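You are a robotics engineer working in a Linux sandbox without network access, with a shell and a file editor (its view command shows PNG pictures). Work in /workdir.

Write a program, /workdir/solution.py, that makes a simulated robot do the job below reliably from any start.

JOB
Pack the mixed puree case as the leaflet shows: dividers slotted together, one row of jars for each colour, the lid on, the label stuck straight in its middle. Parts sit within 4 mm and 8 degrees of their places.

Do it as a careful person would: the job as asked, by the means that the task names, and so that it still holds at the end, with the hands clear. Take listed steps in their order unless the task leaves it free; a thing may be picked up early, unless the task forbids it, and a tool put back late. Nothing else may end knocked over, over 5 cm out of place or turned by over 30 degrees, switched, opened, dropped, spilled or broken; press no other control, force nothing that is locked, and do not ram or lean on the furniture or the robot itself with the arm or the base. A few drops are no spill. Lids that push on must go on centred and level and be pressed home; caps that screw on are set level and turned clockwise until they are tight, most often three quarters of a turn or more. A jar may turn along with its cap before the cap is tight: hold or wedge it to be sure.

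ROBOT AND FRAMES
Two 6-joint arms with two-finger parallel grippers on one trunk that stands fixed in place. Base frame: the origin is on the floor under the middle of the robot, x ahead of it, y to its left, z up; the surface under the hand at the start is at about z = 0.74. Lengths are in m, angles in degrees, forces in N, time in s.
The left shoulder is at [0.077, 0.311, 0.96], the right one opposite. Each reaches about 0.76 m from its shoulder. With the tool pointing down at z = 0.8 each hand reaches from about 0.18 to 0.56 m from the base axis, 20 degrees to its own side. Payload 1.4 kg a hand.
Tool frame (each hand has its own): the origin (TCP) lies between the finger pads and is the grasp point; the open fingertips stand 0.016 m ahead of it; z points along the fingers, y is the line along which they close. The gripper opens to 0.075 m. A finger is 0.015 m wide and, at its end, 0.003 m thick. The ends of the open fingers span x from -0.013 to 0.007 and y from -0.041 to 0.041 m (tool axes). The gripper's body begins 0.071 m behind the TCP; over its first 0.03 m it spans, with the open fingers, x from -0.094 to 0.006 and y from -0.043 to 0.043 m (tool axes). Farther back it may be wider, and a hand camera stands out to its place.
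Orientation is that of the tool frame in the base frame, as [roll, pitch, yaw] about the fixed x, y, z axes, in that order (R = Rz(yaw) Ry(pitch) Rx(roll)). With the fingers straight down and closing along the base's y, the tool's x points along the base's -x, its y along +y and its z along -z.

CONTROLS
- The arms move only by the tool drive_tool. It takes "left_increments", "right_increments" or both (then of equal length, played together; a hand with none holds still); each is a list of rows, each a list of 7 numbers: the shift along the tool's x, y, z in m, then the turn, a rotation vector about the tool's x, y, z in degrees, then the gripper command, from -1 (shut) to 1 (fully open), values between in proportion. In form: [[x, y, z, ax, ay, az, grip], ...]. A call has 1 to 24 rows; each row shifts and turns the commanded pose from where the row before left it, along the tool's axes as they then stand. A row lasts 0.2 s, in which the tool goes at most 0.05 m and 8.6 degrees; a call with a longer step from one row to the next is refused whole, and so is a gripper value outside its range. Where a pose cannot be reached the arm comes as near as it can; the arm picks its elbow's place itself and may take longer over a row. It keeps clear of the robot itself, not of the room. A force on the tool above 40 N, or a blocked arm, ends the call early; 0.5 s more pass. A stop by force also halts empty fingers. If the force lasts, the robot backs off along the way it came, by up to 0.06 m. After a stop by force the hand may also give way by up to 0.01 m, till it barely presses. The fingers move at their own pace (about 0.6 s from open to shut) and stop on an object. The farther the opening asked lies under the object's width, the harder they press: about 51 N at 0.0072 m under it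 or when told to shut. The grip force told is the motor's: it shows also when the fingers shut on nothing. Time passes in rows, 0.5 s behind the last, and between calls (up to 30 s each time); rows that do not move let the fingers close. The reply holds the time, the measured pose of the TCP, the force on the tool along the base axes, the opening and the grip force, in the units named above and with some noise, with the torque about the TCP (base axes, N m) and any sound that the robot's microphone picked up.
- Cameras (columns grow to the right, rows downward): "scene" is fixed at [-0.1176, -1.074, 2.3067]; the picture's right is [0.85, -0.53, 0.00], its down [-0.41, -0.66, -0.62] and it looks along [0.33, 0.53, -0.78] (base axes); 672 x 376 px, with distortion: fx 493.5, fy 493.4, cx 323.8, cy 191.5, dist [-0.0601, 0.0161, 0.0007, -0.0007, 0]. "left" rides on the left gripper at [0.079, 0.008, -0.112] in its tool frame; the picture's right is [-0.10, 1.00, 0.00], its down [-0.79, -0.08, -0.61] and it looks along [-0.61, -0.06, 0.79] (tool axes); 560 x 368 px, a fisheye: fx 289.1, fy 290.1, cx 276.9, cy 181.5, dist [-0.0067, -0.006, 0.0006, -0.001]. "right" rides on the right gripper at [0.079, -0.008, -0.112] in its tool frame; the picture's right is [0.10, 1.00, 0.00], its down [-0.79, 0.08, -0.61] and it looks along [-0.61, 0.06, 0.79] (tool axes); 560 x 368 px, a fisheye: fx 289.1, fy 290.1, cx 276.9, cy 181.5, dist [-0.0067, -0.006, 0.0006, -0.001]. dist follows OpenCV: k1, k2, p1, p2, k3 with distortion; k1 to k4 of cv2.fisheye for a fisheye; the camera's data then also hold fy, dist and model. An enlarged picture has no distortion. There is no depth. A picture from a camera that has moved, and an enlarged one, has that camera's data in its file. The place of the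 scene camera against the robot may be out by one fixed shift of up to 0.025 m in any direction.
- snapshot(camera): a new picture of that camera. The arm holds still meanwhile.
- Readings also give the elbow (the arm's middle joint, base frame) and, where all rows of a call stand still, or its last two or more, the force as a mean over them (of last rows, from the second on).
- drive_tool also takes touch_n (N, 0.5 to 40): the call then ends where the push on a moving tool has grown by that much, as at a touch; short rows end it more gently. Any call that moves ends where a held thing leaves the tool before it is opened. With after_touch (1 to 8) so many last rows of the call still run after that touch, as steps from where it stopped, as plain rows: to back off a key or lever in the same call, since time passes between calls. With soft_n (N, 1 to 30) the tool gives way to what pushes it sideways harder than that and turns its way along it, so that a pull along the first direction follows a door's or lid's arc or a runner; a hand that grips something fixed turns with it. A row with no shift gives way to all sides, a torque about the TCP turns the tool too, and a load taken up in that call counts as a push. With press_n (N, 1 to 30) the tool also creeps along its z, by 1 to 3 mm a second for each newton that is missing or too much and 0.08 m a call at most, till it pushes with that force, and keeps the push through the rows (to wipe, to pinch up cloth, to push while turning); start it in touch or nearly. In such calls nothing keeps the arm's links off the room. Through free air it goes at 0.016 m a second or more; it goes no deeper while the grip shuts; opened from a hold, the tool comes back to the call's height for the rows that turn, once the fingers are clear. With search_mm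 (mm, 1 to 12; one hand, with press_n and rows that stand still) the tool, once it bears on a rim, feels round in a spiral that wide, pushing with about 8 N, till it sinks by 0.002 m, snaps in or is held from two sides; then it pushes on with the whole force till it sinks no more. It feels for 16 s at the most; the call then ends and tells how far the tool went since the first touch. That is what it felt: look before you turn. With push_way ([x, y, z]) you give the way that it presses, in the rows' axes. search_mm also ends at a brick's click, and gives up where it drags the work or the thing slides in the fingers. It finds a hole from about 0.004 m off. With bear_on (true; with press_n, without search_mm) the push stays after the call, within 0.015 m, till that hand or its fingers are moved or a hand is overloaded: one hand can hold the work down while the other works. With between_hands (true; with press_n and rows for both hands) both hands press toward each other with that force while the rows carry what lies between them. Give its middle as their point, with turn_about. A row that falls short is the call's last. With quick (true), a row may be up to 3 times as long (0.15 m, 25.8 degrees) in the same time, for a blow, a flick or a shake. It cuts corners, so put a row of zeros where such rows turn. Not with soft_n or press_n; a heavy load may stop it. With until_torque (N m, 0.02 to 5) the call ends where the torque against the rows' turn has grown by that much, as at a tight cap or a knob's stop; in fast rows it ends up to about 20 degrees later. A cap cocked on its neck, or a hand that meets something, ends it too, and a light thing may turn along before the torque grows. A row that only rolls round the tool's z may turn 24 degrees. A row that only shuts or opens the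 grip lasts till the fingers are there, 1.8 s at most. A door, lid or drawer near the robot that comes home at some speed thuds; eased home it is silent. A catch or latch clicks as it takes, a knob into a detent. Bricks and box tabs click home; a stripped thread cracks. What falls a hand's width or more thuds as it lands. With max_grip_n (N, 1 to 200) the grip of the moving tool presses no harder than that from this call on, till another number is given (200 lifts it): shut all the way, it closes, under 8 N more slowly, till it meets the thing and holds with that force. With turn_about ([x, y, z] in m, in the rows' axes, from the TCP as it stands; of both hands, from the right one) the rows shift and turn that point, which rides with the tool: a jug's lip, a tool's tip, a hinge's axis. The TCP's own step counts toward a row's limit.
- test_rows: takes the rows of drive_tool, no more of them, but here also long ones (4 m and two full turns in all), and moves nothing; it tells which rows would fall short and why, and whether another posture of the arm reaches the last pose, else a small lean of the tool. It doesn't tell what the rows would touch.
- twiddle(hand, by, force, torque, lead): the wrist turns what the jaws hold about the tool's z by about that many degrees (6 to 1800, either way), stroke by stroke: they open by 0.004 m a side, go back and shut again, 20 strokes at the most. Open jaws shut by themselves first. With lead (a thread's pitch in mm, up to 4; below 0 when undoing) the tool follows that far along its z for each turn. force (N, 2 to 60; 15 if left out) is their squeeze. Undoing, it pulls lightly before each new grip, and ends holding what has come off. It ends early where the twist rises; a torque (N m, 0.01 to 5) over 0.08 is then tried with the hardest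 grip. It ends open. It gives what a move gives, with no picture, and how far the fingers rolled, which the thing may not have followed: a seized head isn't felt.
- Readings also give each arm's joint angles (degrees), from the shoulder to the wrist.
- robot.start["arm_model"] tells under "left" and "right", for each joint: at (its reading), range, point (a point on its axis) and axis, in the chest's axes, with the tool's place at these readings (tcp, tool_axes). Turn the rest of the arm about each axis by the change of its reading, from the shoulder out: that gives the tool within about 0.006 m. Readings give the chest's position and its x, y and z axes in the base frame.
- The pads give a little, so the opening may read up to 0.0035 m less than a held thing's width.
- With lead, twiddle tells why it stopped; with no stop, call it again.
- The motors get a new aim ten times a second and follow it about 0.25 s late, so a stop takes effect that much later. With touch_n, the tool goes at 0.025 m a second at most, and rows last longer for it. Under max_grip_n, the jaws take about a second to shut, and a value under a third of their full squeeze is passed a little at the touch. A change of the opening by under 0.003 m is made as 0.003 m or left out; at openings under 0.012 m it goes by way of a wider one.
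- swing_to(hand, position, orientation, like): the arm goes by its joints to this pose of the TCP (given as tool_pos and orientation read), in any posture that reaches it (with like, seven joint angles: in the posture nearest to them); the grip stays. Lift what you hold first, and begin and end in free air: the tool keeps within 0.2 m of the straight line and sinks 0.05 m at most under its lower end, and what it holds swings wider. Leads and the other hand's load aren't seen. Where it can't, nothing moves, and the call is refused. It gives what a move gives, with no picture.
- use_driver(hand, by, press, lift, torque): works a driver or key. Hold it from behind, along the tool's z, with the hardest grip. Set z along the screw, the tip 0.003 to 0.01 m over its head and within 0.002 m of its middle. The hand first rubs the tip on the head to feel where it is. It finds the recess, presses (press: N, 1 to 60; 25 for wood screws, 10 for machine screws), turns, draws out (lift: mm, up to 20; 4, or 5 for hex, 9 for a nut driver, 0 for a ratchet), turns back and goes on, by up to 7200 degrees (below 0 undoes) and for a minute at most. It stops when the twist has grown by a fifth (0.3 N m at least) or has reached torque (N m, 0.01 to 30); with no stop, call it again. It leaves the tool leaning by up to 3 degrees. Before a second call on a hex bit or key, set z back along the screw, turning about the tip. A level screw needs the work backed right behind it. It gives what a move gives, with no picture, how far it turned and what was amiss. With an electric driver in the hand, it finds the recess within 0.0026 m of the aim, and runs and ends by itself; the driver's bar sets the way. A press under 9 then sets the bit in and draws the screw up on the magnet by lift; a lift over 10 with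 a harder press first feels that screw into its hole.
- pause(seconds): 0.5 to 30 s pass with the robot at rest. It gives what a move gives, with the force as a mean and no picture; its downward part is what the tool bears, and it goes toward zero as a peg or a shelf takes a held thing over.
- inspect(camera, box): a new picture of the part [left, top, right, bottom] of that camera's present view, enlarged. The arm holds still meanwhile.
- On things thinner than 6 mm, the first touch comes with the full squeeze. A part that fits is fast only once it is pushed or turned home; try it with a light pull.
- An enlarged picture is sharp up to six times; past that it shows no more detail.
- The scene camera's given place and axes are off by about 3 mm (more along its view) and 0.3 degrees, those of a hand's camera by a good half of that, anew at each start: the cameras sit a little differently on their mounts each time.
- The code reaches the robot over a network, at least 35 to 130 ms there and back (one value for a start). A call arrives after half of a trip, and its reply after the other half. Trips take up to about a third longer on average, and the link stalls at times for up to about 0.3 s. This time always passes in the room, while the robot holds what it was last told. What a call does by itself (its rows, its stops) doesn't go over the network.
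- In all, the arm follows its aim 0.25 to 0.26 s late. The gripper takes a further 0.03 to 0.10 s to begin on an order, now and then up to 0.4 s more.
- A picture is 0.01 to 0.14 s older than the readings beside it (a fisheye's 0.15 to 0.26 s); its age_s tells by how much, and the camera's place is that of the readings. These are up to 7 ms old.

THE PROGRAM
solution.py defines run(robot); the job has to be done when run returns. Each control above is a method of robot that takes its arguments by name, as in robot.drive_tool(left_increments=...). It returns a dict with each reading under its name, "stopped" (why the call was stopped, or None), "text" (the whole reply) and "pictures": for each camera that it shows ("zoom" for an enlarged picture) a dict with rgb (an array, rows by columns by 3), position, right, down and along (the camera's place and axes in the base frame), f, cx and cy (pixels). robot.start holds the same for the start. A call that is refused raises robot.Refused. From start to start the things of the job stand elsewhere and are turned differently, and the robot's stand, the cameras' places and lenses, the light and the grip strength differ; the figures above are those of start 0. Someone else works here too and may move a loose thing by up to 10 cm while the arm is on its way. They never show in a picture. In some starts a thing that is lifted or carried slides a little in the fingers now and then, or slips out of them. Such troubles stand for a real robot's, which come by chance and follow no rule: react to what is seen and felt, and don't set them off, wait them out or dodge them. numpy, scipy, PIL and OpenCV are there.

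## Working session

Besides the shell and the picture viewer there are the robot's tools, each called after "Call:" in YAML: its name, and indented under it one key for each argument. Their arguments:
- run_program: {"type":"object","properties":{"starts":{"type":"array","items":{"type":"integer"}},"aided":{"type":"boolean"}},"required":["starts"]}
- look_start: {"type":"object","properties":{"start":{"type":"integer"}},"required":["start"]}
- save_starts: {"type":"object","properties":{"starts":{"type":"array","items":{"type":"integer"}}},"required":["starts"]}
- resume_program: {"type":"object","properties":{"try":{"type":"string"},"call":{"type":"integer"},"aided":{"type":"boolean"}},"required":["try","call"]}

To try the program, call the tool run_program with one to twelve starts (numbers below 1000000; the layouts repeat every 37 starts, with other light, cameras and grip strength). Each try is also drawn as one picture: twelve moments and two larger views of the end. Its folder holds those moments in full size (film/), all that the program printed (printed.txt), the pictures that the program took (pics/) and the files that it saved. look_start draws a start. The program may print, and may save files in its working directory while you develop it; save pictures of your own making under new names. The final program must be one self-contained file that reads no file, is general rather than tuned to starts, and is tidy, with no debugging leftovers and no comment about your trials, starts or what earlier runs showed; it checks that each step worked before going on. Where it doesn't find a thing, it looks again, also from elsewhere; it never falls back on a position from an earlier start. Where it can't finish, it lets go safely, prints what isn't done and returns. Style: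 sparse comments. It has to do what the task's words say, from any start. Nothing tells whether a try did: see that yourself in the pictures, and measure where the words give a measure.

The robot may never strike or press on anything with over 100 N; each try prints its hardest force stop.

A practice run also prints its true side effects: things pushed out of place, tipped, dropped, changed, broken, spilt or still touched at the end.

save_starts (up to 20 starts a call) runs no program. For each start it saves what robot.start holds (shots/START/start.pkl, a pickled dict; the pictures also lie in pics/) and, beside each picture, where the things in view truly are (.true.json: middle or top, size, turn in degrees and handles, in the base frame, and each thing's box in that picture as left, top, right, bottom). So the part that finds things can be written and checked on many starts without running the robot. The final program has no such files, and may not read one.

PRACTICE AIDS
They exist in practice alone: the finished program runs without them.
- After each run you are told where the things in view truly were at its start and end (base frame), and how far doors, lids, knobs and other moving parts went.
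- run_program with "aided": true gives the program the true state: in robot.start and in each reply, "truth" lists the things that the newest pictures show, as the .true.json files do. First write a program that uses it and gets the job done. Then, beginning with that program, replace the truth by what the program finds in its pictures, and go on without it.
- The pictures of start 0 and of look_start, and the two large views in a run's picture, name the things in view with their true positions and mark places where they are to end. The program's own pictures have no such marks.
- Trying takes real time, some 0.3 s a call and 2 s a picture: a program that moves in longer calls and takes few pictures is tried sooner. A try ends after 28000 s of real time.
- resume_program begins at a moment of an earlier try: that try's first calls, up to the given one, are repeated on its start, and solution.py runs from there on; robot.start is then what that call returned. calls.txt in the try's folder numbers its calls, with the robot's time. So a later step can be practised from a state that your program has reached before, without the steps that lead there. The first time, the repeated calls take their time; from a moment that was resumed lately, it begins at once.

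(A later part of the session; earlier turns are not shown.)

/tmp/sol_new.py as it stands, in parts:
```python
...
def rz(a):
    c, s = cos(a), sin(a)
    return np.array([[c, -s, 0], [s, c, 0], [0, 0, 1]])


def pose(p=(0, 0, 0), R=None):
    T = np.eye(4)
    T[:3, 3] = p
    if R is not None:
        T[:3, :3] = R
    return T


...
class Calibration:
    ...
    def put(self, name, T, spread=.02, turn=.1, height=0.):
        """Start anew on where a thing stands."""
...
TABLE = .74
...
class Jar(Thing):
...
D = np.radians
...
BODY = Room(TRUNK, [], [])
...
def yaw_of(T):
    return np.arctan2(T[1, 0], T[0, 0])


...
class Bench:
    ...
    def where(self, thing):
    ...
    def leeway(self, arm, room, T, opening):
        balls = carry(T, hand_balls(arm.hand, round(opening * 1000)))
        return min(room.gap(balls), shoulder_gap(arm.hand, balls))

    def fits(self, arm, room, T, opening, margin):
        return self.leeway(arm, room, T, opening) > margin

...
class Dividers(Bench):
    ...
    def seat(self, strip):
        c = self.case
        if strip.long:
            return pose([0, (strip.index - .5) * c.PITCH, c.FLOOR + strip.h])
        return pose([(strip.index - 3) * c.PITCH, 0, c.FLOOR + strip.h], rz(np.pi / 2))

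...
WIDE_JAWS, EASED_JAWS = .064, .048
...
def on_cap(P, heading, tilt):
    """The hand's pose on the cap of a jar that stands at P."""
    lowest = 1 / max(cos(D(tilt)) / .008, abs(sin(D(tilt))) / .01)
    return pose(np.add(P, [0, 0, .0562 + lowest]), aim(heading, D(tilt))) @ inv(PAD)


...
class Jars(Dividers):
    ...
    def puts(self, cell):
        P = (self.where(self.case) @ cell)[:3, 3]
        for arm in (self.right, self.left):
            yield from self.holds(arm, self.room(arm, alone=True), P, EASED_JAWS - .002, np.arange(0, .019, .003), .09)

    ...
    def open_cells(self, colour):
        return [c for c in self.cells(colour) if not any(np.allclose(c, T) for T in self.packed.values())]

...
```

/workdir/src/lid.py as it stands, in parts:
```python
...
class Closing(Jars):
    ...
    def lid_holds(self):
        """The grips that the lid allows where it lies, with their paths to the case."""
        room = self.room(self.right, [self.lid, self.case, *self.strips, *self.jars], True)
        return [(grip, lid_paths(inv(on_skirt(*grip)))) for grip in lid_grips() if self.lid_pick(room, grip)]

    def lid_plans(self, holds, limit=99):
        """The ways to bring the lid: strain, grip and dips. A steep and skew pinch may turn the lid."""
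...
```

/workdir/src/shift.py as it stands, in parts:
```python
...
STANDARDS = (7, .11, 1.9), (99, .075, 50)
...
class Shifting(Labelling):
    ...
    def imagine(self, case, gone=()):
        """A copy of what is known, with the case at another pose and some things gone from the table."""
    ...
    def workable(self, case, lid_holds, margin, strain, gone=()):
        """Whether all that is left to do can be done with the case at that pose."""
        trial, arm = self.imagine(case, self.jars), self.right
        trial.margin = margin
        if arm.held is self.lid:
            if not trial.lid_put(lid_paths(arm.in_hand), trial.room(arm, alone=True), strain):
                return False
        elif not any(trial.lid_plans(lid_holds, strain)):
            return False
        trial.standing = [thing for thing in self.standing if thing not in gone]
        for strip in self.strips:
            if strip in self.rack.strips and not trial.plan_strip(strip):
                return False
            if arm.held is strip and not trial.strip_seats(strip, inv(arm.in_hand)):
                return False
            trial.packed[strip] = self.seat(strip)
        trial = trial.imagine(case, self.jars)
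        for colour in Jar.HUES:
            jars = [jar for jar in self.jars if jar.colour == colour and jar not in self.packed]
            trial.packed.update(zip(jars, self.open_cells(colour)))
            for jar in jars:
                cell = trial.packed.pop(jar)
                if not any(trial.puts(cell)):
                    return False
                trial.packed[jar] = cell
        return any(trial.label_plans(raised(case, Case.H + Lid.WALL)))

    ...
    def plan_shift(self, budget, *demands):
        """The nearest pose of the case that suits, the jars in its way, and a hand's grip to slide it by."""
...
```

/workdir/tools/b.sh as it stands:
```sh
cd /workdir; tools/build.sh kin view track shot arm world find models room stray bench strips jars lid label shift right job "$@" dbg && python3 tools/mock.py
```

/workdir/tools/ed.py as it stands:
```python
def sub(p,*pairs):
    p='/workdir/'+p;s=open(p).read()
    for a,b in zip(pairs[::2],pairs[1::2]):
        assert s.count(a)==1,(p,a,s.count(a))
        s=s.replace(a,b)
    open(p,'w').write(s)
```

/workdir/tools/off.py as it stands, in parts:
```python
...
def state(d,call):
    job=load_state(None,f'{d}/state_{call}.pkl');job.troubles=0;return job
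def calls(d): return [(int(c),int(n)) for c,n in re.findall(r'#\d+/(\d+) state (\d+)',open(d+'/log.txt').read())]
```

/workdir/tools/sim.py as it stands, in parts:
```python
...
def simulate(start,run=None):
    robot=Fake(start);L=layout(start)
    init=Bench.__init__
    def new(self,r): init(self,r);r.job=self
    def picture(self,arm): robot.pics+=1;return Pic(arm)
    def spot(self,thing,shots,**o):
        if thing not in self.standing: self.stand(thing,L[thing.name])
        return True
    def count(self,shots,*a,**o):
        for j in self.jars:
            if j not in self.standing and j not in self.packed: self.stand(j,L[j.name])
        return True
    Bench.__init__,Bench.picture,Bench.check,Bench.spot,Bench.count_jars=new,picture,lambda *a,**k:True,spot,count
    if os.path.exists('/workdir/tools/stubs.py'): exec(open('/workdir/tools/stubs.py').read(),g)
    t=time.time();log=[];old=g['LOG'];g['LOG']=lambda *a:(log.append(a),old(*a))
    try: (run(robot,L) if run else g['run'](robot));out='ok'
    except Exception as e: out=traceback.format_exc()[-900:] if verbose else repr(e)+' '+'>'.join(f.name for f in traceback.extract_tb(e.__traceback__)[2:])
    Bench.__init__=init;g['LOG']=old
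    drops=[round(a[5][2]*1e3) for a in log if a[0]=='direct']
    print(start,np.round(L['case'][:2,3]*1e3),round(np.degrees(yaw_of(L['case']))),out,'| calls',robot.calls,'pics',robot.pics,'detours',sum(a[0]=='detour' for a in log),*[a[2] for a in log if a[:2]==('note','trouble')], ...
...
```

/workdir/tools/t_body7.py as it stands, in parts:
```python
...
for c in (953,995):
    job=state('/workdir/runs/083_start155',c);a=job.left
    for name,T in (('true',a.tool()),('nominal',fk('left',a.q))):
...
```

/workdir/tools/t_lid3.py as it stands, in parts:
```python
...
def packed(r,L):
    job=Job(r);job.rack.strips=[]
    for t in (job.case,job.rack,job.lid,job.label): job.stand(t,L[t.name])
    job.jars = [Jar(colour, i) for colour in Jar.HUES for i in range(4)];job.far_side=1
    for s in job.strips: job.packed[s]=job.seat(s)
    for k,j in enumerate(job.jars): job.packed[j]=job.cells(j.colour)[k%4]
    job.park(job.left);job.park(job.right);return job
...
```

```bash
cd /workdir; grep -n "def holds" -B2 -A22 src/*.py; grep -n "def puts" -A16 src/*.py; grep -n "def leeway" -A16 src/*.py; grep -n "def allows" -A10 src/*.py; grep -n "def fits" -A10 src/*.py;  grep -n "def reaches" -A10 src/*.py; cat src/room.py
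```

```text
src/jars.py-30-        return [pose([(i - 1.5) * c.PITCH, row * c.PITCH, c.FLOOR]) for i in range(4)]
src/jars.py-31-
src/jars.py:32:    def holds(self, arm, room, P, opening, drops=(0,), rise=.095):
src/jars.py-33-        """For each tilt, the best way to hold a jar at P: its cost, heading and height."""
src/jars.py-34-        for tilt in TILTS if reach(P, [arm.hand]) < .73 else ():
src/jars.py-35-            best = 9,
src/jars.py-36-            failures = sum(a is arm and abs(t - tilt) < 9 and np.linalg.norm(Q - P) < .02 for a, t, Q in self.tried)
src/jars.py-37-            for turn in sorted(range(-90, 91, 10), key=abs):
src/jars.py-38-                heading = radial(arm.hand, P) + D(turn)
src/jars.py-39-                T = on_cap(P, heading, tilt)
src/jars.py-40-                cost = abs(turn) / 90 + abs(tilt - 16) / 30 + 1.5 * failures * (self.troubles > 1)
src/jars.py-41-                if cost > best[0] or not self.reaches(arm, T, rise):
src/jars.py-42-                    continue
src/jars.py-43-                for drop in drops:
src/jars.py-44-                    gap = self.leeway(arm, room, raised(T, drop), opening)
src/jars.py-45-                    if gap > .0008:
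src/jars.py-46-                        best = min(best, (cost + drop / .006 + .003 / gap, heading, drop))
src/jars.py-47-            if len(best) == 3:
src/jars.py-48-                yield (arm, tilt), best
src/jars.py-49-
src/jars.py-50-    def picks(self, jar, P=None):
src/jars.py-51-        P = self.where(jar)[:3, 3] if P is None else P
src/jars.py-52-        return dict(way for arm in self.arms.values()
src/jars.py-53-                    for way in self.holds(arm, self.room(arm, [jar], True), P, WIDE_JAWS + .004))
src/jars.py-54-
src/jars.py:55:    def puts(self, cell):
src/jars.py-56-        P = (self.where(self.case) @ cell)[:3, 3]
src/jars.py-57-        for arm in (self.right, self.left):
src/jars.py-58-            yield from self.holds(arm, self.room(arm, alone=True), P, EASED_JAWS - .002, np.arange(0, .019, .003), .09)
src/jars.py-59-
src/jars.py-60-    def free_spots(self, jar):
src/jars.py-61-        """Clear places on the table, well inside the ground that the job's things stood on."""
src/jars.py-62-        room = self.room(self.left, [jar], True)
src/jars.py-63-        hull = ConvexHull(self.ground).equations
src/jars.py-64-        spots = [np.array([x, y, TABLE]) for x in np.arange(.25, .63, .025) for y in np.arange(-.45, .5, .025)]
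src/jars.py-65-        return [P for P in spots if (hull[:, :2] @ P[:2] + hull[:, 2]).max() < 0
src/jars.py-66-                and room.gap(np.array([[*P[:2], z, .0255] for z in (.75, .79)]), 0) > .035]
src/jars.py-67-
src/jars.py-68-    def plan_detour(self, jar, picks, puts):
src/jars.py-69-        """A spot where one hold can set the jar down and another can take it on."""
src/jars.py-70-        def rough(P):
src/jars.py-71-            return sum(max(reach(P, [arm.hand for arm, _ in ways]), .38) ** 2 for ways in (picks, puts))
src/bench.py:101:    def leeway(self, arm, room, T, opening):
src/bench.py-102-        balls = carry(T, hand_balls(arm.hand, round(opening * 1000)))
src/bench.py-103-        return min(room.gap(balls), shoulder_gap(arm.hand, balls))
src/bench.py-104-
src/bench.py-105-    def fits(self, arm, room, T, opening, margin):
src/bench.py-106-        return self.leeway(arm, room, T, opening) > margin
src/bench.py-107-
src/bench.py-108-    def allows(self, arm, room, T, opening, margin):
src/bench.py-109-        if not (self.reaches(arm, T) and self.fits(arm, room, T, opening, margin)):
src/bench.py-110-            return False
src/bench.py-111-        return room.gap(arm_balls(arm.hand, arm.solve(T)[0])) > margin
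src/bench.py-112-
src/bench.py-113-    def reaches(self, arm, T, rise=0., margin=None):
src/bench.py-114-        margin = margin or self.margin
src/bench.py-115-        return arm.solve(T)[1] > margin and (not rise or arm.solve(raised(T, rise))[1] > margin)
src/bench.py-116-
src/bench.py-117-    def tight(self):
src/bench.py:108:    def allows(self, arm, room, T, opening, margin):
src/bench.py-109-        if not (self.reaches(arm, T) and self.fits(arm, room, T, opening, margin)):
src/bench.py-110-            return False
src/bench.py-111-        return room.gap(arm_balls(arm.hand, arm.solve(T)[0])) > margin
src/bench.py-112-
src/bench.py-113-    def reaches(self, arm, T, rise=0., margin=None):
src/bench.py-114-        margin = margin or self.margin
src/bench.py-115-        return arm.solve(T)[1] > margin and (not rise or arm.solve(raised(T, rise))[1] > margin)
src/bench.py-116-
src/bench.py-117-    def tight(self):
src/bench.py-118-        """A copy that plans up to the joints' limits."""
src/bench.py:105:    def fits(self, arm, room, T, opening, margin):
src/bench.py-106-        return self.leeway(arm, room, T, opening) > margin
src/bench.py-107-
src/bench.py-108-    def allows(self, arm, room, T, opening, margin):
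src/bench.py-109-        if not (self.reaches(arm, T) and self.fits(arm, room, T, opening, margin)):
src/bench.py-110-            return False
src/bench.py-111-        return room.gap(arm_balls(arm.hand, arm.solve(T)[0])) > margin
src/bench.py-112-
src/bench.py-113-    def reaches(self, arm, T, rise=0., margin=None):
src/bench.py-114-        margin = margin or self.margin
src/bench.py-115-        return arm.solve(T)[1] > margin and (not rise or arm.solve(raised(T, rise))[1] > margin)
src/bench.py:113:    def reaches(self, arm, T, rise=0., margin=None):
src/bench.py-114-        margin = margin or self.margin
src/bench.py-115-        return arm.solve(T)[1] > margin and (not rise or arm.solve(raised(T, rise))[1] > margin)
src/bench.py-116-
src/bench.py-117-    def tight(self):
src/bench.py-118-        """A copy that plans up to the joints' limits."""
src/bench.py-119-        trial = copy(self)
src/bench.py-120-        trial.margin = .005
src/bench.py-121-        return trial
src/bench.py-122-
src/bench.py-123-    def choose(self, plans):


@lru_cache(None)
def hand_balls(hand, millimetres):
    """Spheres (x, y, z, radius) that cover the hand at an opening, in the tool's frame."""
    levels, backs, thicks = np.array(FINGER[::-1]).T
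    balls = []
    for z in (.016, .012, .007, .002, -.003, -.009, -.016, -.024, -.033, -.043, -.053, -.063):
        back, thick = np.interp(z, levels, backs), np.interp(z, levels, thicks)
        for s in np.linspace(0, 1, 3 + int(-back / .012)):
            balls += [[.006 + s * (back - .006), side * (millimetres / 2000 + y), z, 0]
                      for side in (1, -1) for y in (0, thick * (1 - .4 * s))]
    balls += product(np.linspace(-.086, -.002, 7), np.linspace(-.038, .038, 7), (-.077, -.095), [.008])
    balls += [[x, .008 * SIDE[hand], z, r] for x, z, r in ((.079, -.112, .02), (.088, -.124, .022), (.06, -.13, .018),
                                                          (.04, -.135, .018), (.02, -.135, .018))]
    return np.array(balls + [[-.044, 0, -.125, .04], [-.044, 0, -.166, .04]])


def outline_balls(solids):
    """Points on the edges of some blocks."""
    points = []
    for centre, half in solids:
        for axis in range(3):
            line = np.linspace(-1, 1, int(half[axis] / .006) + 2)
            points += [centre + half * np.roll([s, u, v], axis) for s in line for u in (1, -1) for v in (1, -1)]
    return np.c_[points, np.zeros(len(points))]


def carry(T, balls):
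    return np.c_[apply(T, balls[:, :3]), balls[:, 3]]


def thinned(balls):
    return balls[(np.arange(len(balls)) % 3 == 0) | (balls[:, 3] > .01)]


def arm_balls(hand, q):
    """Spheres that cover the upper arm, the forearm and the wrist's motors."""
    (_, shoulder, elbow, wrist, cross, _), axes, _ = chain(hand, q)
    along = rz(q[0]) @ ry(q[1] + q[2] - np.pi / 2)[:, 0]
    limbs = [np.linspace(shoulder, elbow, 5)[1:], np.linspace(wrist - .2 * along, wrist + .015 * along, 6)]
    motors = [cross + .035 * axes[4], cross + .07 * axes[4], (wrist + cross) / 2 + .045 * axes[4]]
    return np.r_[np.c_[np.concatenate(limbs), [.044] * 10], np.c_[motors, [.035] * 3]]


def ball_gap(A, B):
    return (cdist(A[:, :3], B[:, :3]) - A[:, 3:] - B[:, 3]).min()


def in_view(camera, P, balls):
    """Which points lie in a hand camera's picture and behind none of the balls."""
    Q, B = apply(inv(camera), P), apply(inv(camera), balls[:, :3])
    Q, far = Q / np.linalg.norm(Q, axis=1, keepdims=True), np.linalg.norm(B, axis=1)
    hidden = (Q @ B.T / far > np.cos((balls[:, 3] + .006) / far))[:, (far > .07) & (B[:, 2] > .02)].any(1)
    return (abs(Q[:, :2]) < np.outer(np.sinc(np.arccos(Q[:, 2]) / np.pi), [.9, .6])).all(1) & ~hidden


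def shoulder_gap(hand, balls):
    return (np.hypot(balls[:, 0] - .06, balls[:, 1] - .3 * SIDE[hand]) - balls[:, 3]).min() - .09


class Room:
    """What stands around a hand: blocks, jars and the other arm."""

    def __init__(self, blocks, jars, balls):
        self.turns = np.array([T[:3, :3] for T, _ in blocks])
        self.centres = np.array([apply(T, solid[0]) for T, solid in blocks])
        self.halves = np.array([solid[1] for _, solid in blocks])
        self.jars, self.balls = np.reshape(jars, (-1, 3)), np.reshape(balls, (-1, 4))

    def distances(self, P):
        """From each point to the nearest block or jar."""
        d = abs((P - self.centres[:, None]) @ self.turns) - self.halves[:, None]
        near = (np.linalg.norm(np.maximum(d, 0), axis=2) + np.minimum(d.max(2), 0)).min(0)
        low = P[:, 2] < .9
        d = P[low] - self.jars[:, None]
        for radius, height in ((.0255, .052), (.022, .068)) if d.size else ():
            out, up = np.hypot(d[..., 0], d[..., 1]) - radius, d[..., 2] - height
            d_jars = np.hypot(np.maximum(out, 0), np.maximum(up, 0)) + np.minimum(np.maximum(out, up), 0)
            near[low] = np.minimum(near[low], d_jars.min(0))
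        return near

    def gap(self, balls, floor=TABLE):
        gap = (np.minimum(self.distances(balls[:, :3]), balls[:, 2] - floor) - balls[:, 3]).min()
        return min(gap, ball_gap(thinned(balls), self.balls) - .018) if len(self.balls) else gap

    def hides(self, eye, P):
        """Which points lie behind a block or a jar."""
        rays = (eye - P) / np.linalg.norm(eye - P, axis=1, keepdims=True)
        Q = P + np.arange(.008, .16, .006)[:, None, None] * rays
        return (self.distances(Q.reshape(-1, 3)) < .002).reshape(-1, len(P)).any(0)

    def shows(self, eye, P):
        """Whether the other arm leaves the view of a point open."""
        ray = np.c_[np.linspace(eye, P, 12)[:-2], np.linspace(.01, .025, 10)]
        return not len(self.balls) or ball_gap(ray, self.balls[self.balls[:, 3] > 0]) > 0
```

```bash
cd /workdir; grep -h "note slide" runs/08[0-3]*/log.txt | cut -c1-260 | head -30; grep -c "would meet" runs/0[78]*/log.txt | grep -v ":0"
```

```text
#19/45 note slide right (0.4540 -0.0701 0.7400|[ 0.   0.  84.3]) (0.4543 -0.0698 0.7400|[ 0.   0.  92.4]) (-0.0084 0.0860 0.0757|[180.  28. 180.])
#31/77 note slide left (0.3735 -0.0274 0.7400|[ 0.   0.  90.8]) (0.4738 -0.0271 0.7400|[ 0.   0.  90.8]) (0.0084 0.0860 0.0757|[180.  28.  -0.])
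#25/60 note slide left (0.6153 -0.0954 0.7400|[0.  0.  7.7]) (0.4650 -0.0669 0.7400|[ 0.   0.  -8.3]) (-0.1165 0.0396 0.0736|[180.  40.  90.])
#25/63 note slide right (0.3984 -0.1363 0.7400|[ 0.   0.  96.3]) (0.4428 -0.1057 0.7400|[  0.    0.  112.4]) (-0.0594 0.0860 0.0779|[180.   5. 180.])
#19/45 note slide left (0.4566 -0.0082 0.7400|[   0.     0.  -179.2]) (0.4411 -0.0092 0.7400|[   0.     0.  -179.6]) (0.1165 -0.0084 0.0757|[-180.   28.  -90.])
#31/82 note slide right (0.5699 -0.0759 0.7400|[ 0.   0.  89.9]) (0.5408 -0.0451 0.7400|[ 0.   0.  81.9]) (0.0789 0.0860 0.0736|[180.  40. 180.])
#19/45 note slide right (0.4466 -0.1295 0.7400|[ 0.  0. 88.]) (0.4469 -0.1296 0.7400|[ 0.  0. 96.]) (0.0816 0.0860 0.0757|[180.  28. 180.])
#19/44 note slide right (0.3412 -0.1858 0.7400|[ 0.   0.  86.2]) (0.3849 -0.1858 0.7400|[  0.    0.  110.1]) (-0.0024 -0.0860 0.0779|[180.   5. 180.])
#31/79 note slide right (0.5562 -0.0699 0.7400|[ 0.   0.  -2.4]) (0.5124 -0.0705 0.7400|[  0.    0.  -18.4]) (-0.1165 -0.0111 0.0736|[180.  40. -90.])
#25/63 note slide left (0.4152 -0.0523 0.7400|[ 0.   0.  96.4]) (0.4149 -0.0230 0.7400|[  0.    0.  120.4]) (0.1165 -0.0174 0.0736|[180.  40.  90.])
#25/63 note slide right (0.4953 -0.0747 0.7400|[ 0.  0. 91.]) (0.5256 -0.0441 0.7400|[ 0.  0. 83.]) (-0.0681 0.0860 0.0736|[180.  40. 180.])
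#19/45 note slide right (0.4435 -0.0782 0.7400|[ 0.   0.  95.8]) (0.4286 -0.0478 0.7400|[  0.    0.  119.8]) (0.1165 0.0396 0.0736|[180.  40.  90.])
#19/45 note slide right (0.3486 -0.0610 0.7400|[0.  0.  3.4]) (0.2888 -0.0305 0.7400|[  0.    0.  -20.5]) (0.1165 -0.0684 0.0757|[-180.   28.  -90.])
#19/45 note slide right (0.4629 -0.2087 0.7400|[ 0.   0.  93.2]) (0.4782 -0.1781 0.7400|[ 0.   0.  85.3]) (-0.1165 0.0654 0.0771|[180.  16.  90.])
#19/45 note slide right (0.5318 -0.1527 0.7400|[ 0.   0.  84.3]) (0.4881 -0.1527 0.7400|[  0.    0.  100.2]) (-0.0084 0.0860 0.0757|[180.  28. 180.])
runs/079_start128/log.txt:15
runs/083_start155/log.txt:2
```

```bash
cd /workdir; cat tools/off.py; ls runs/083_start155 | head -20; grep -n "TRUNK" src/*.py | head; sed -n 1,100p src/bench.py; cat tools/simall.sh; sed -n 1,30p tools/t_arr.py
```

```text
import sys,pickle,glob,re,os,time
import numpy as np
src=open('/workdir/solution.py').read()
g={'__name__':'sol'};exec(compile(src,'solution.py','exec'),g)
g['LOG']=lambda *a:None
globals().update({k:v for k,v in g.items() if not k.startswith('__')})
def state(d,call):
    job=load_state(None,f'{d}/state_{call}.pkl');job.troubles=0;return job
def calls(d): return [(int(c),int(n)) for c,n in re.findall(r'#\d+/(\d+) state (\d+)',open(d+'/log.txt').read())]
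calls.txt
film
film.png
log.pkl
log.txt
pics
printed.txt
solution.py
state.pkl
state_0.pkl
state_1016.pkl
state_1063.pkl
state_1137.pkl
state_114.pkl
state_1158.pkl
state_164.pkl
state_231.pkl
state_285.pkl
state_332.pkl
state_345.pkl
src/bench.py:6:TRUNK = [(pose(), block(-.3, .05, -.1, .1, 0, 1.6)), (pose(), block(-.3, .164, -.46, .46, 0, .86))]
src/bench.py:7:BODY = Room(TRUNK, [], [])
src/bench.py:85:        blocks += TRUNK + [(T, t.hull) for t, T in self.strays.items() if t not in skip]
src/xk.py:6:    room = Room([(pose(), s) for s in TRUNK], [], [])


D = np.radians
HALF_TURN = pose(R=rz(np.pi))
ROUGH = np.diag([.007, .007, .01, .04, .04, .05]) ** 2
TRUNK = [(pose(), block(-.3, .05, -.1, .1, 0, 1.6)), (pose(), block(-.3, .164, -.46, .46, 0, .86))]
BODY = Room(TRUNK, [], [])
VIEWS = sorted((abs(dl) / 20 + abs(dt) / 40 + abs(dd) / .06 + (22 - off) / 12, dl, dt, dd, off) for dl in range(-25, 50, 5)
               for dt in range(-120, 121, 15) for dd in (0, -.04, .04, .08, .14, .2) for off in (22, 12))
WIDE = [(.28, .45, 1., 8, 8), (.44, .32, .99, 5, 10), (.28, .14, 1., -12, 8)]
MORE = [(.42, .46, .98, -45, 15), (.42, .12, .98, 35, 15), (.54, .3, .98, -15, 22),
        (.36, .3, 1., 50, 12), (.36, .3, 1., -50, 12)]


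def yaw_of(T):
    return np.arctan2(T[1, 0], T[0, 0])


def radial(hand, P):
    return np.arctan2(P[1] - .3 * SIDE[hand], P[0] - .06)


def reach(P, hands=SIDE):
    """How far a point is from the nearest of some shoulders."""
    return min(np.hypot(P[0] - .06, P[1] - .3 * SIDE[hand]) for hand in hands)


def raised(T, by):
    return shifted(T, [0, 0, by])


def pivoted(in_hand, turn):
    """A held thing's pose after a turn between the pads."""
    return PAD @ pose(R=ry(turn * np.sign(in_hand[1, 1]))) @ inv(PAD) @ in_hand


def joint_path(hand, stops):
    path = []
    for p, q in zip(stops, stops[1:]):
        far = np.linalg.norm(fk(hand, q)[:3, 3] - fk(hand, p)[:3, 3])
        n = int(max(abs(q - p).max() / .09, far / .03)) + 2
        s = np.arange(1, n + 1) / n
        path += [p + (q - p) * k for k in .5 * s + .5 * s * s * (3 - 2 * s)]


class Bench:
    """Knows where things are, and moves the arms among them."""

    def __init__(self, robot):
        self.robot = robot
        self.arms = {hand: Arm(robot, hand) for hand in SIDE}
        self.left, self.right = self.arms['left'], self.arms['right']
        self.left.partner, self.right.partner = self.right, self.left
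        self.cal = Calibration(self.arms)
        self.strips = [Strip(i) for i in range(5)]
        self.case, self.rack, self.lid, self.label = Case(), Rack(self.strips), Lid(), Label()
        self.jars, self.standing, self.packed, self.strays, self.margin = [], [], {}, {}, .06
        self.surveyed = self.arranged = self.lid_on = self.closed = self.stuck = False
        self.troubles, self.tried = 0, []

    def where(self, thing):
        if thing in self.packed:
            return self.where(self.case) @ self.packed[thing]
        if thing in self.strays:
            return self.strays[thing]
        if thing is self.case and self.closed:
            return raised(self.where(self.lid), TABLE - self.lid.z)
        if thing in self.rack.strips:
            return self.where(self.rack) @ thing.in_rack
        return self.cal.place(thing.name)

    def stand(self, thing, T, spread=.008):
        self.cal.put(thing.name, pose([*T[:2, 3], thing.z], T[:3, :3]), spread, height=thing.lift)
        if thing not in self.standing:
            self.standing.append(thing)

    def room(self, arm, skip=(), alone=False, coming=()):
        """What is in a hand's way; with the other arm, also at its coming poses, unless alone."""
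        things = self.standing + list(self.packed) + (self.rack.strips if self.rack in self.standing else [])
        things = [(t, self.where(t)) for t in things if t not in skip]
        blocks = [(T, s) for t, T in things if not isinstance(t, Jar) for s in t.solids]
        if 'label' in self.cal.slots:
            blocks.append((self.cal.place('label'), DISPENSER))
        blocks += TRUNK + [(T, t.hull) for t, T in self.strays.items() if t not in skip]
        other = arm.partner
        postures = [] if alone else [other.link()] + [other.solve(T)[0] for T in coming]
        balls = [ball for q in postures for ball in (*thinned(self.balls(other, q)), *arm_balls(other.hand, q))]
        return Room(blocks, [T[:3, 3] for t, T in things if isinstance(t, Jar)], balls)

    def balls(self, arm, q):
        own = hand_balls(arm.hand, round(arm.opening * 1000))
        if arm.held:
            own = np.r_[own, carry(arm.in_hand, outline_balls(arm.held.solids))]
        return carry(true_tool(arm.hand, q, arm.err), own)

    def gap(self, arm, room, q):
        balls = self.balls(arm, q)
        return min(room.gap(np.r_[balls, arm_balls(arm.hand, q)]), shoulder_gap(arm.hand, balls))

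cd /workdir; export OMP_NUM_THREADS=1 OPENBLAS_NUM_THREADS=1
python3 tools/sim.py 0 1 2 3 4 5 6 7 8 9 > /tmp/s1.txt 2>&1 &
python3 tools/sim.py 10 11 12 13 14 15 16 17 18 19 > /tmp/s2.txt 2>&1; wait; cat /tmp/s1.txt /tmp/s2.txt | cut -c1-${1:-230}
from sim import *
def run(robot,L):
    job=Job(robot);job.survey();t=time.time();job.arrange();t=time.time()-t
    tr=job.imagine(job.where(job.case),job.jars)
    p=min(tr.lid_plans(job.lid_holds()),key=lambda p:p[0],default=None)
    print('%.0fs'%t, p and ('strain %.2f turn %d dip %d'%(p[0],round(np.degrees(p[1][1])),round(np.degrees(p[2])))),end=' ')
for s in map(int,sys.argv[1:]): simulate(s,run)
```

```bash
cd /workdir; cp src/shift.py /tmp/shift_old.py; cat > /tmp/t1.py <<'E'
import sys; sys.path.insert(0,'/workdir/tools')
from off import *
import glob
for d in sys.argv[1:]:
    cs=calls(d)
    txt=open(d+'/log.txt').read()
    # first state after survey
    job=state(d,cs[1][1]) if len(cs)>1 else None
    C=job.where(job.case)
    trial=job.imagine(C,job.jars); trial.margin=.07
    for s in job.strips: trial.packed[s]=job.seat(s)
    worst=[]
    for colour in Jar.HUES:
        jars=[j for j in job.jars if j.colour==colour and j not in job.packed]
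        trial.packed.update(zip(jars,job.open_cells(colour)))
        for jar in jars:
            cell=trial.packed.pop(jar); P=(C@cell)[:3,3]
            gaps=[trial.leeway(arm,BODY,on_cap(P,h,t),EASED_JAWS) for (arm,t),(_,h,_) in trial.puts(cell)]
            worst.append(max(gaps,default=-1)); trial.packed[jar]=cell
    print(d[-12:],int(d.split('start')[1])%37,C[:2,3].round(3),round(np.degrees(yaw_of(C))),round(min(worst)*1e3,1),flush=True)
E
cd tools; export OMP_NUM_THREADS=1 OPENBLAS_NUM_THREADS=1; nproc; time python /tmp/t1.py $(ls -d /workdir/runs/08[23]_start* /workdir/runs/079_start*)
```

```text
1Traceback (most recent call last):
  File "/tmp/t1.py", line 8, in <module>
    job=state(d,cs[1][1]) if len(cs)>1 else None
        ~~~~~^^^^^^^^^^^^
  File "/workdir/tools/off.py", line 8, in state
    job=load_state(None,f'{d}/state_{call}.pkl');job.troubles=0;return job
  File "solution.py", line 2971, in load_state
    S = pickle.load(open(path, 'rb'))
                    ~~~~^^^^^^^^^^^^
FileNotFoundError: [Errno 2] No such file or directory: '/workdir/runs/079_start126/state_18.pkl'

real	0m0.592s
user	0m0.521s
sys	0m0.052s
```

```bash
cd /workdir; cat src/dbg.py | sed -n 1,71p | grep -n "state" ; grep " state " runs/079_start126/log.txt | head -3; ls runs/079_start126 | grep state | sort -t_ -k2 -n | head -4
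```

```text
20:    if a[0] == 'state': save_state(a[1], 'state_%d.pkl' % CALLS[0]); a = ('state', len(a[1].undone()))
49:def save_state(job, path):
54:def load_state(robot, path):
70:    if 'JOB' in globals(): save_state(JOB, 'state.pkl')
#0/0 state 7
#35/130 state 18
#48/196 state 17
state.pkl
state_0.pkl
state_130.pkl
state_196.pkl
```

```bash
cd /workdir/tools; sed -i 's/cs\[1\]\[1\]/cs[1][0]/' /tmp/t1.py; export OMP_NUM_THREADS=1 OPENBLAS_NUM_THREADS=1; time python /tmp/t1.py $(ls -d /workdir/runs/08[23]_start* /workdir/runs/079_start*)
```

```text
079_start126 15 [ 0.5 -0.1] 87 59.4
079_start127 16 [ 0.5 -0.2] 95 59.4
079_start128 17 [ 0.3 -0.1] 64 43.8
079_start129 18 [ 0.4 -0.1] 175 59.0
079_start130 19 [ 0.5 -0.1] 177 59.0
079_start131 20 [ 0.5 -0. ] 71 59.4
079_start132 21 [ 0.4 -0.1] 99 59.0
079_start133 22 [ 0.6 -0.1] 74 59.4
079_start134 23 [ 0.3 -0.1] 66 43.7
079_start135 24 [ 0.4 -0.2] 109 59.4
079_start136 25 [ 0.5 -0.1] -9 59.0
079_start137 26 [ 0.4 -0. ] 90 59.0
082_start101 27 [ 0.4 -0.1] 87 59.0
082_start102 28 [ 0.4 -0. ] 88 59.0
082_start103 29 [ 0.5 -0.1] 92 59.0
082_start104 30 [ 0.5 -0. ] 90 59.4
082_start105 31 [ 0.5 -0.1] -8 59.0
082_start106 32 [0.4 0. ] 3 59.0
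082_start107 33 [ 0.4 -0.1] 112 59.0
082_start108 34 [0.4 0. ] -3 59.0
082_start109 35 [ 0.4 -0. ] -180 59.0
082_start110 36 [ 0.5 -0. ] 82 59.4
082_start165 17 [ 0.4 -0.1] 95 59.0
082_start172 24 [ 0.4 -0.2] 109 59.4
083_start148 0 [ 0.5 -0.1] 91 59.4
083_start149 1 [ 0.5 -0.2] -1 59.0
083_start150 2 [ 0.5 -0. ] 86 59.4
083_start151 3 [ 0.5 -0.1] -19 59.4
083_start152 4 [ 0.4 -0. ] 120 59.0
083_start153 5 [ 0.5 -0. ] 82 59.4
083_start154 6 [ 0.4 -0. ] 120 59.0
083_start155 7 [ 0.3 -0. ] -20 17.5
083_start156 8 [ 0.4 -0. ] 161 59.0
083_start157 9 [ 0.4 -0.1] 179 59.0
083_start158 10 [ 0.5 -0.2] 85 59.4
083_start159 11 [ 0.5 -0.2] 100 59.4
real	6m37.774s
user	6m36.403s
sys	0m0.106s
```

```bash
cd /workdir/tools; cat > /tmp/e.py <<'E'
from ed import sub
sub('src/shift.py','''                cell = trial.packed.pop(jar)
                if not any(trial.puts(cell)):
                    return False
''','''                cell = trial.packed.pop(jar)
                if not any(trial.fits(hand, BODY, on_cap((case @ cell)[:3, 3], heading, tilt), EASED_JAWS, margin / 4)
                           for (hand, tilt), (_, heading, _) in trial.puts(cell)):
                    return False
''')
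E
PYTHONPATH=. python /tmp/e.py; cd ..; tools/b.sh x3; cat > /tmp/t2.py <<'E'
import sys; sys.path.insert(0,'/workdir/tools')
from off import *
d='/workdir/runs/083_start155'
cs=calls(d); job=state(d,cs[1][0])
print(cs[:3],[t.name for t in job.packed])
job.packed={}; job.rack.strips=list(job.strips) if len(job.rack.strips)<5 else job.rack.strips
job.cal.put('case',pose([.3486,-.0610,TABLE],rz(D(3.4))))
holds=job.lid_holds()
for budget,margin,strain in STANDARDS:
    t=time.time()
    print('stay',job.workable(job.where(job.case),holds,.07,1.1*strain))
    p=job.plan_shift(budget,holds,margin,strain)
    print(budget,p and (p[0][:3,3],np.degrees(yaw_of(p[0])),[j.name for j in p[1]]),time.time()-t,flush=True)
E
cd tools;  export OMP_NUM_THREADS=1 OPENBLAS_NUM_THREADS=1; python /tmp/t2.py
```

```text
ok
[(0, 7), (114, 18), (164, 17)] ['long strip 1']
stay False
7 (array([0.3, 0. , 0.7]), np.float64(-20.6), ['purple jar 1', 'green jar 2']) 42.037914991378784
stay False
99 (array([ 0.3, -0.1,  0.7]), np.float64(-12.6), []) 1.7001891136169434
```

```bash
cd /workdir/tools; cat > /tmp/t2.py <<'E'
import sys; sys.path.insert(0,'/workdir/tools')
from off import *
d='/workdir/runs/083_start155'
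cs=calls(d); job=state(d,cs[1][0])
job.packed={}; job.rack.strips=list(job.strips) if len(job.rack.strips)<5 else job.rack.strips
job.cal.put('case',pose([.3486,-.0610,TABLE],rz(D(3.4))))
holds=job.lid_holds()
for budget,margin,strain in STANDARDS:
    t=time.time()
    p=job.plan_shift(budget,holds,margin,strain)
    print(budget,p and (p[0][:3,3]*1e3,np.degrees(yaw_of(p[0])),[j.name for j in p[1]]),time.time()-t,flush=True)
    tr=job.imagine(p[0],job.jars); tr.margin=margin
    print(min(q[0] for q in tr.lid_plans(holds,50)))
E
export OMP_NUM_THREADS=1 OPENBLAS_NUM_THREADS=1; python /tmp/t2.py; grep -h " note " /workdir/runs/*_start{7,44,81,118,155}/log.txt 2>/dev/null | cut -c1-170 | tail -12; ls -d /workdir/runs/*_start{7,44,81,118,155}
```

```text
7 (array([348.6,  39. , 740. ]), np.float64(-20.6), ['purple jar 1', 'green jar 2']) 40.38275861740112
1.8734244750240936
99 (array([348.6, -61. , 740. ]), np.float64(-12.6), []) 1.5012807846069336
2.026317833167986
#19/45 note slide right (0.3486 -0.0610 0.7400|[0.  0.  3.4]) (0.2888 -0.0305 0.7400|[  0.    0.  -20.5]) (0.1165 -0.0684 0.0757|[-180.   28.  -90.])
#68/345 note loose purple jar 3 0
#68/345 note lost purple jar 3 the purple jar 3 came loose
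#68/345 note trouble the purple jar 3 slipped out
#89/424 note trouble the purple jar 3 is not where it was
#168/953 note trouble a pose is out of reach
#171/995 note trouble a pose is out of reach
#173/1010 note set down [425. 400. 740.] [ 0.   0.  22.1]
#183/1069 note strain 1.804
#183/1069 note lid plan (0.4354 -0.4027 0.7693|[ 0.   0.  -3.3]) [30. 90. 12. 12.]
#193/1143 note label plan (0.5623 0.3319 0.8144|[  0.    0.  -98.4]) -1 [ -8. -90.  29.]
#203/1202 note pin (0.2917 -0.0647 0.8348|[-180.    16.  -134.6])
/workdir/runs/003_start7
/workdir/runs/005_start7
/workdir/runs/043_start7
/workdir/runs/051_start7
/workdir/runs/052_start7
/workdir/runs/056_start44
/workdir/runs/062_start81
/workdir/runs/068_start118
/workdir/runs/083_start155
```

```bash
cd /workdir; grep -c " clear " runs/08[23]_start*/log.txt runs/079_start*/log.txt | grep -v ":0"; grep -h "note slide\| clear " runs/079_start*/log.txt | cut -c1-150; grep -h "note strain" runs/0[678]*/log.txt | awk '{print $4}' | sort -n | tail -12 | tr '\n' ' '
```

```text
runs/082_start104/log.txt:2
runs/082_start105/log.txt:1
runs/082_start107/log.txt:1
runs/082_start110/log.txt:2
runs/083_start151/log.txt:2
runs/083_start152/log.txt:1
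runs/083_start153/log.txt:1
runs/079_start126/log.txt:1
runs/079_start128/log.txt:1
runs/079_start133/log.txt:1
runs/079_start134/log.txt:1
runs/079_start136/log.txt:1
#18/43 clear green jar 3 [475. 325. 740.]
#25/65 note slide left (0.5410 -0.1224 0.7400|[ 0.   0.  87.2]) (0.5271 -0.0927 0.7400|[ 0.   0.  87.2]) (0.1165 0.0711 0.0736|[180.  40.  90.])
#18/43 clear green jar 2 [400. 250. 740.]
#25/62 note slide left (0.4467 -0.1294 0.7400|[ 0.  0. 88.]) (0.3218 -0.0998 0.7400|[ 0.  0. 64.]) (0.0111 0.0860 0.0736|[180.  40.  -0.])
#158/949 note slide left (0.3108 -0.0977 0.7400|[ 0.   0.  60.3]) (0.3260 -0.0978 0.7400|[ 0.   0.  60.3]) (-0.0516 0.0860 0.0771|[180.  16.  -0.])
#161/961 note slide left (0.3108 -0.0978 0.7400|[ 0.   0.  60.2]) (0.3258 -0.0979 0.7400|[ 0.   0.  60.3]) (0.0024 0.0860 0.0779|[180.   5.  -0.])
#167/1005 note slide left (0.3287 -0.0994 0.7400|[ 0.  0. 58.]) (0.3436 -0.1289 0.7400|[ 0.   0.  58.2]) (-0.0024 0.0860 0.0779|[180.   5. 180.])
#19/45 note slide right (0.5029 -0.1237 0.7400|[  0.    0.  176.9]) (0.4876 -0.1224 0.7400|[  0.    0.  177.1]) (0.1165 0.0054 0.0771|[180.  16.  90.]
#23/53 note slide right (0.4754 -0.0453 0.7400|[ 0.   0.  78.9]) (0.4759 -0.0449 0.7400|[ 0.   0.  70.8]) (-0.1165 0.0654 0.0771|[180.  16.  90.])
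#18/43 clear green jar 4 [500. 350. 740.]
#25/69 note slide right (0.4466 -0.1207 0.7400|[ 0.  0. 90.]) (0.5713 -0.1500 0.7400|[ 0.   0.  74.2]) (0.0459 0.0860 0.0736|[180.  40. 180.])
#18/43 clear purple jar 1 [400. 450. 740.]
#25/63 note slide right (0.4521 -0.0839 0.7400|[ 0.   0.  89.7]) (0.3270 -0.1131 0.7400|[ 0.   0.  65.8]) (-0.0024 0.0860 0.0779|[180.   5. 180.])
#19/45 note slide right (0.3414 -0.1852 0.7400|[ 0.   0.  86.3]) (0.3709 -0.1854 0.7400|[  0.    0.  110.1]) (-0.0024 -0.0860 0.0779|[180.   5. 180.])
#18/41 clear green jar 3 [575. 225. 740.]
#25/61 note slide right (0.6061 -0.1096 0.7400|[0. 0. 6.]) (0.4561 -0.1093 0.7400|[ 0.   0.  -9.9]) (-0.1165 0.0174 0.0736|[180.  40. -90.])
2.009 2.035 2.05 2.057 2.059 2.069 2.222 2.317 2.842 2.842 3.832 3.832 
```

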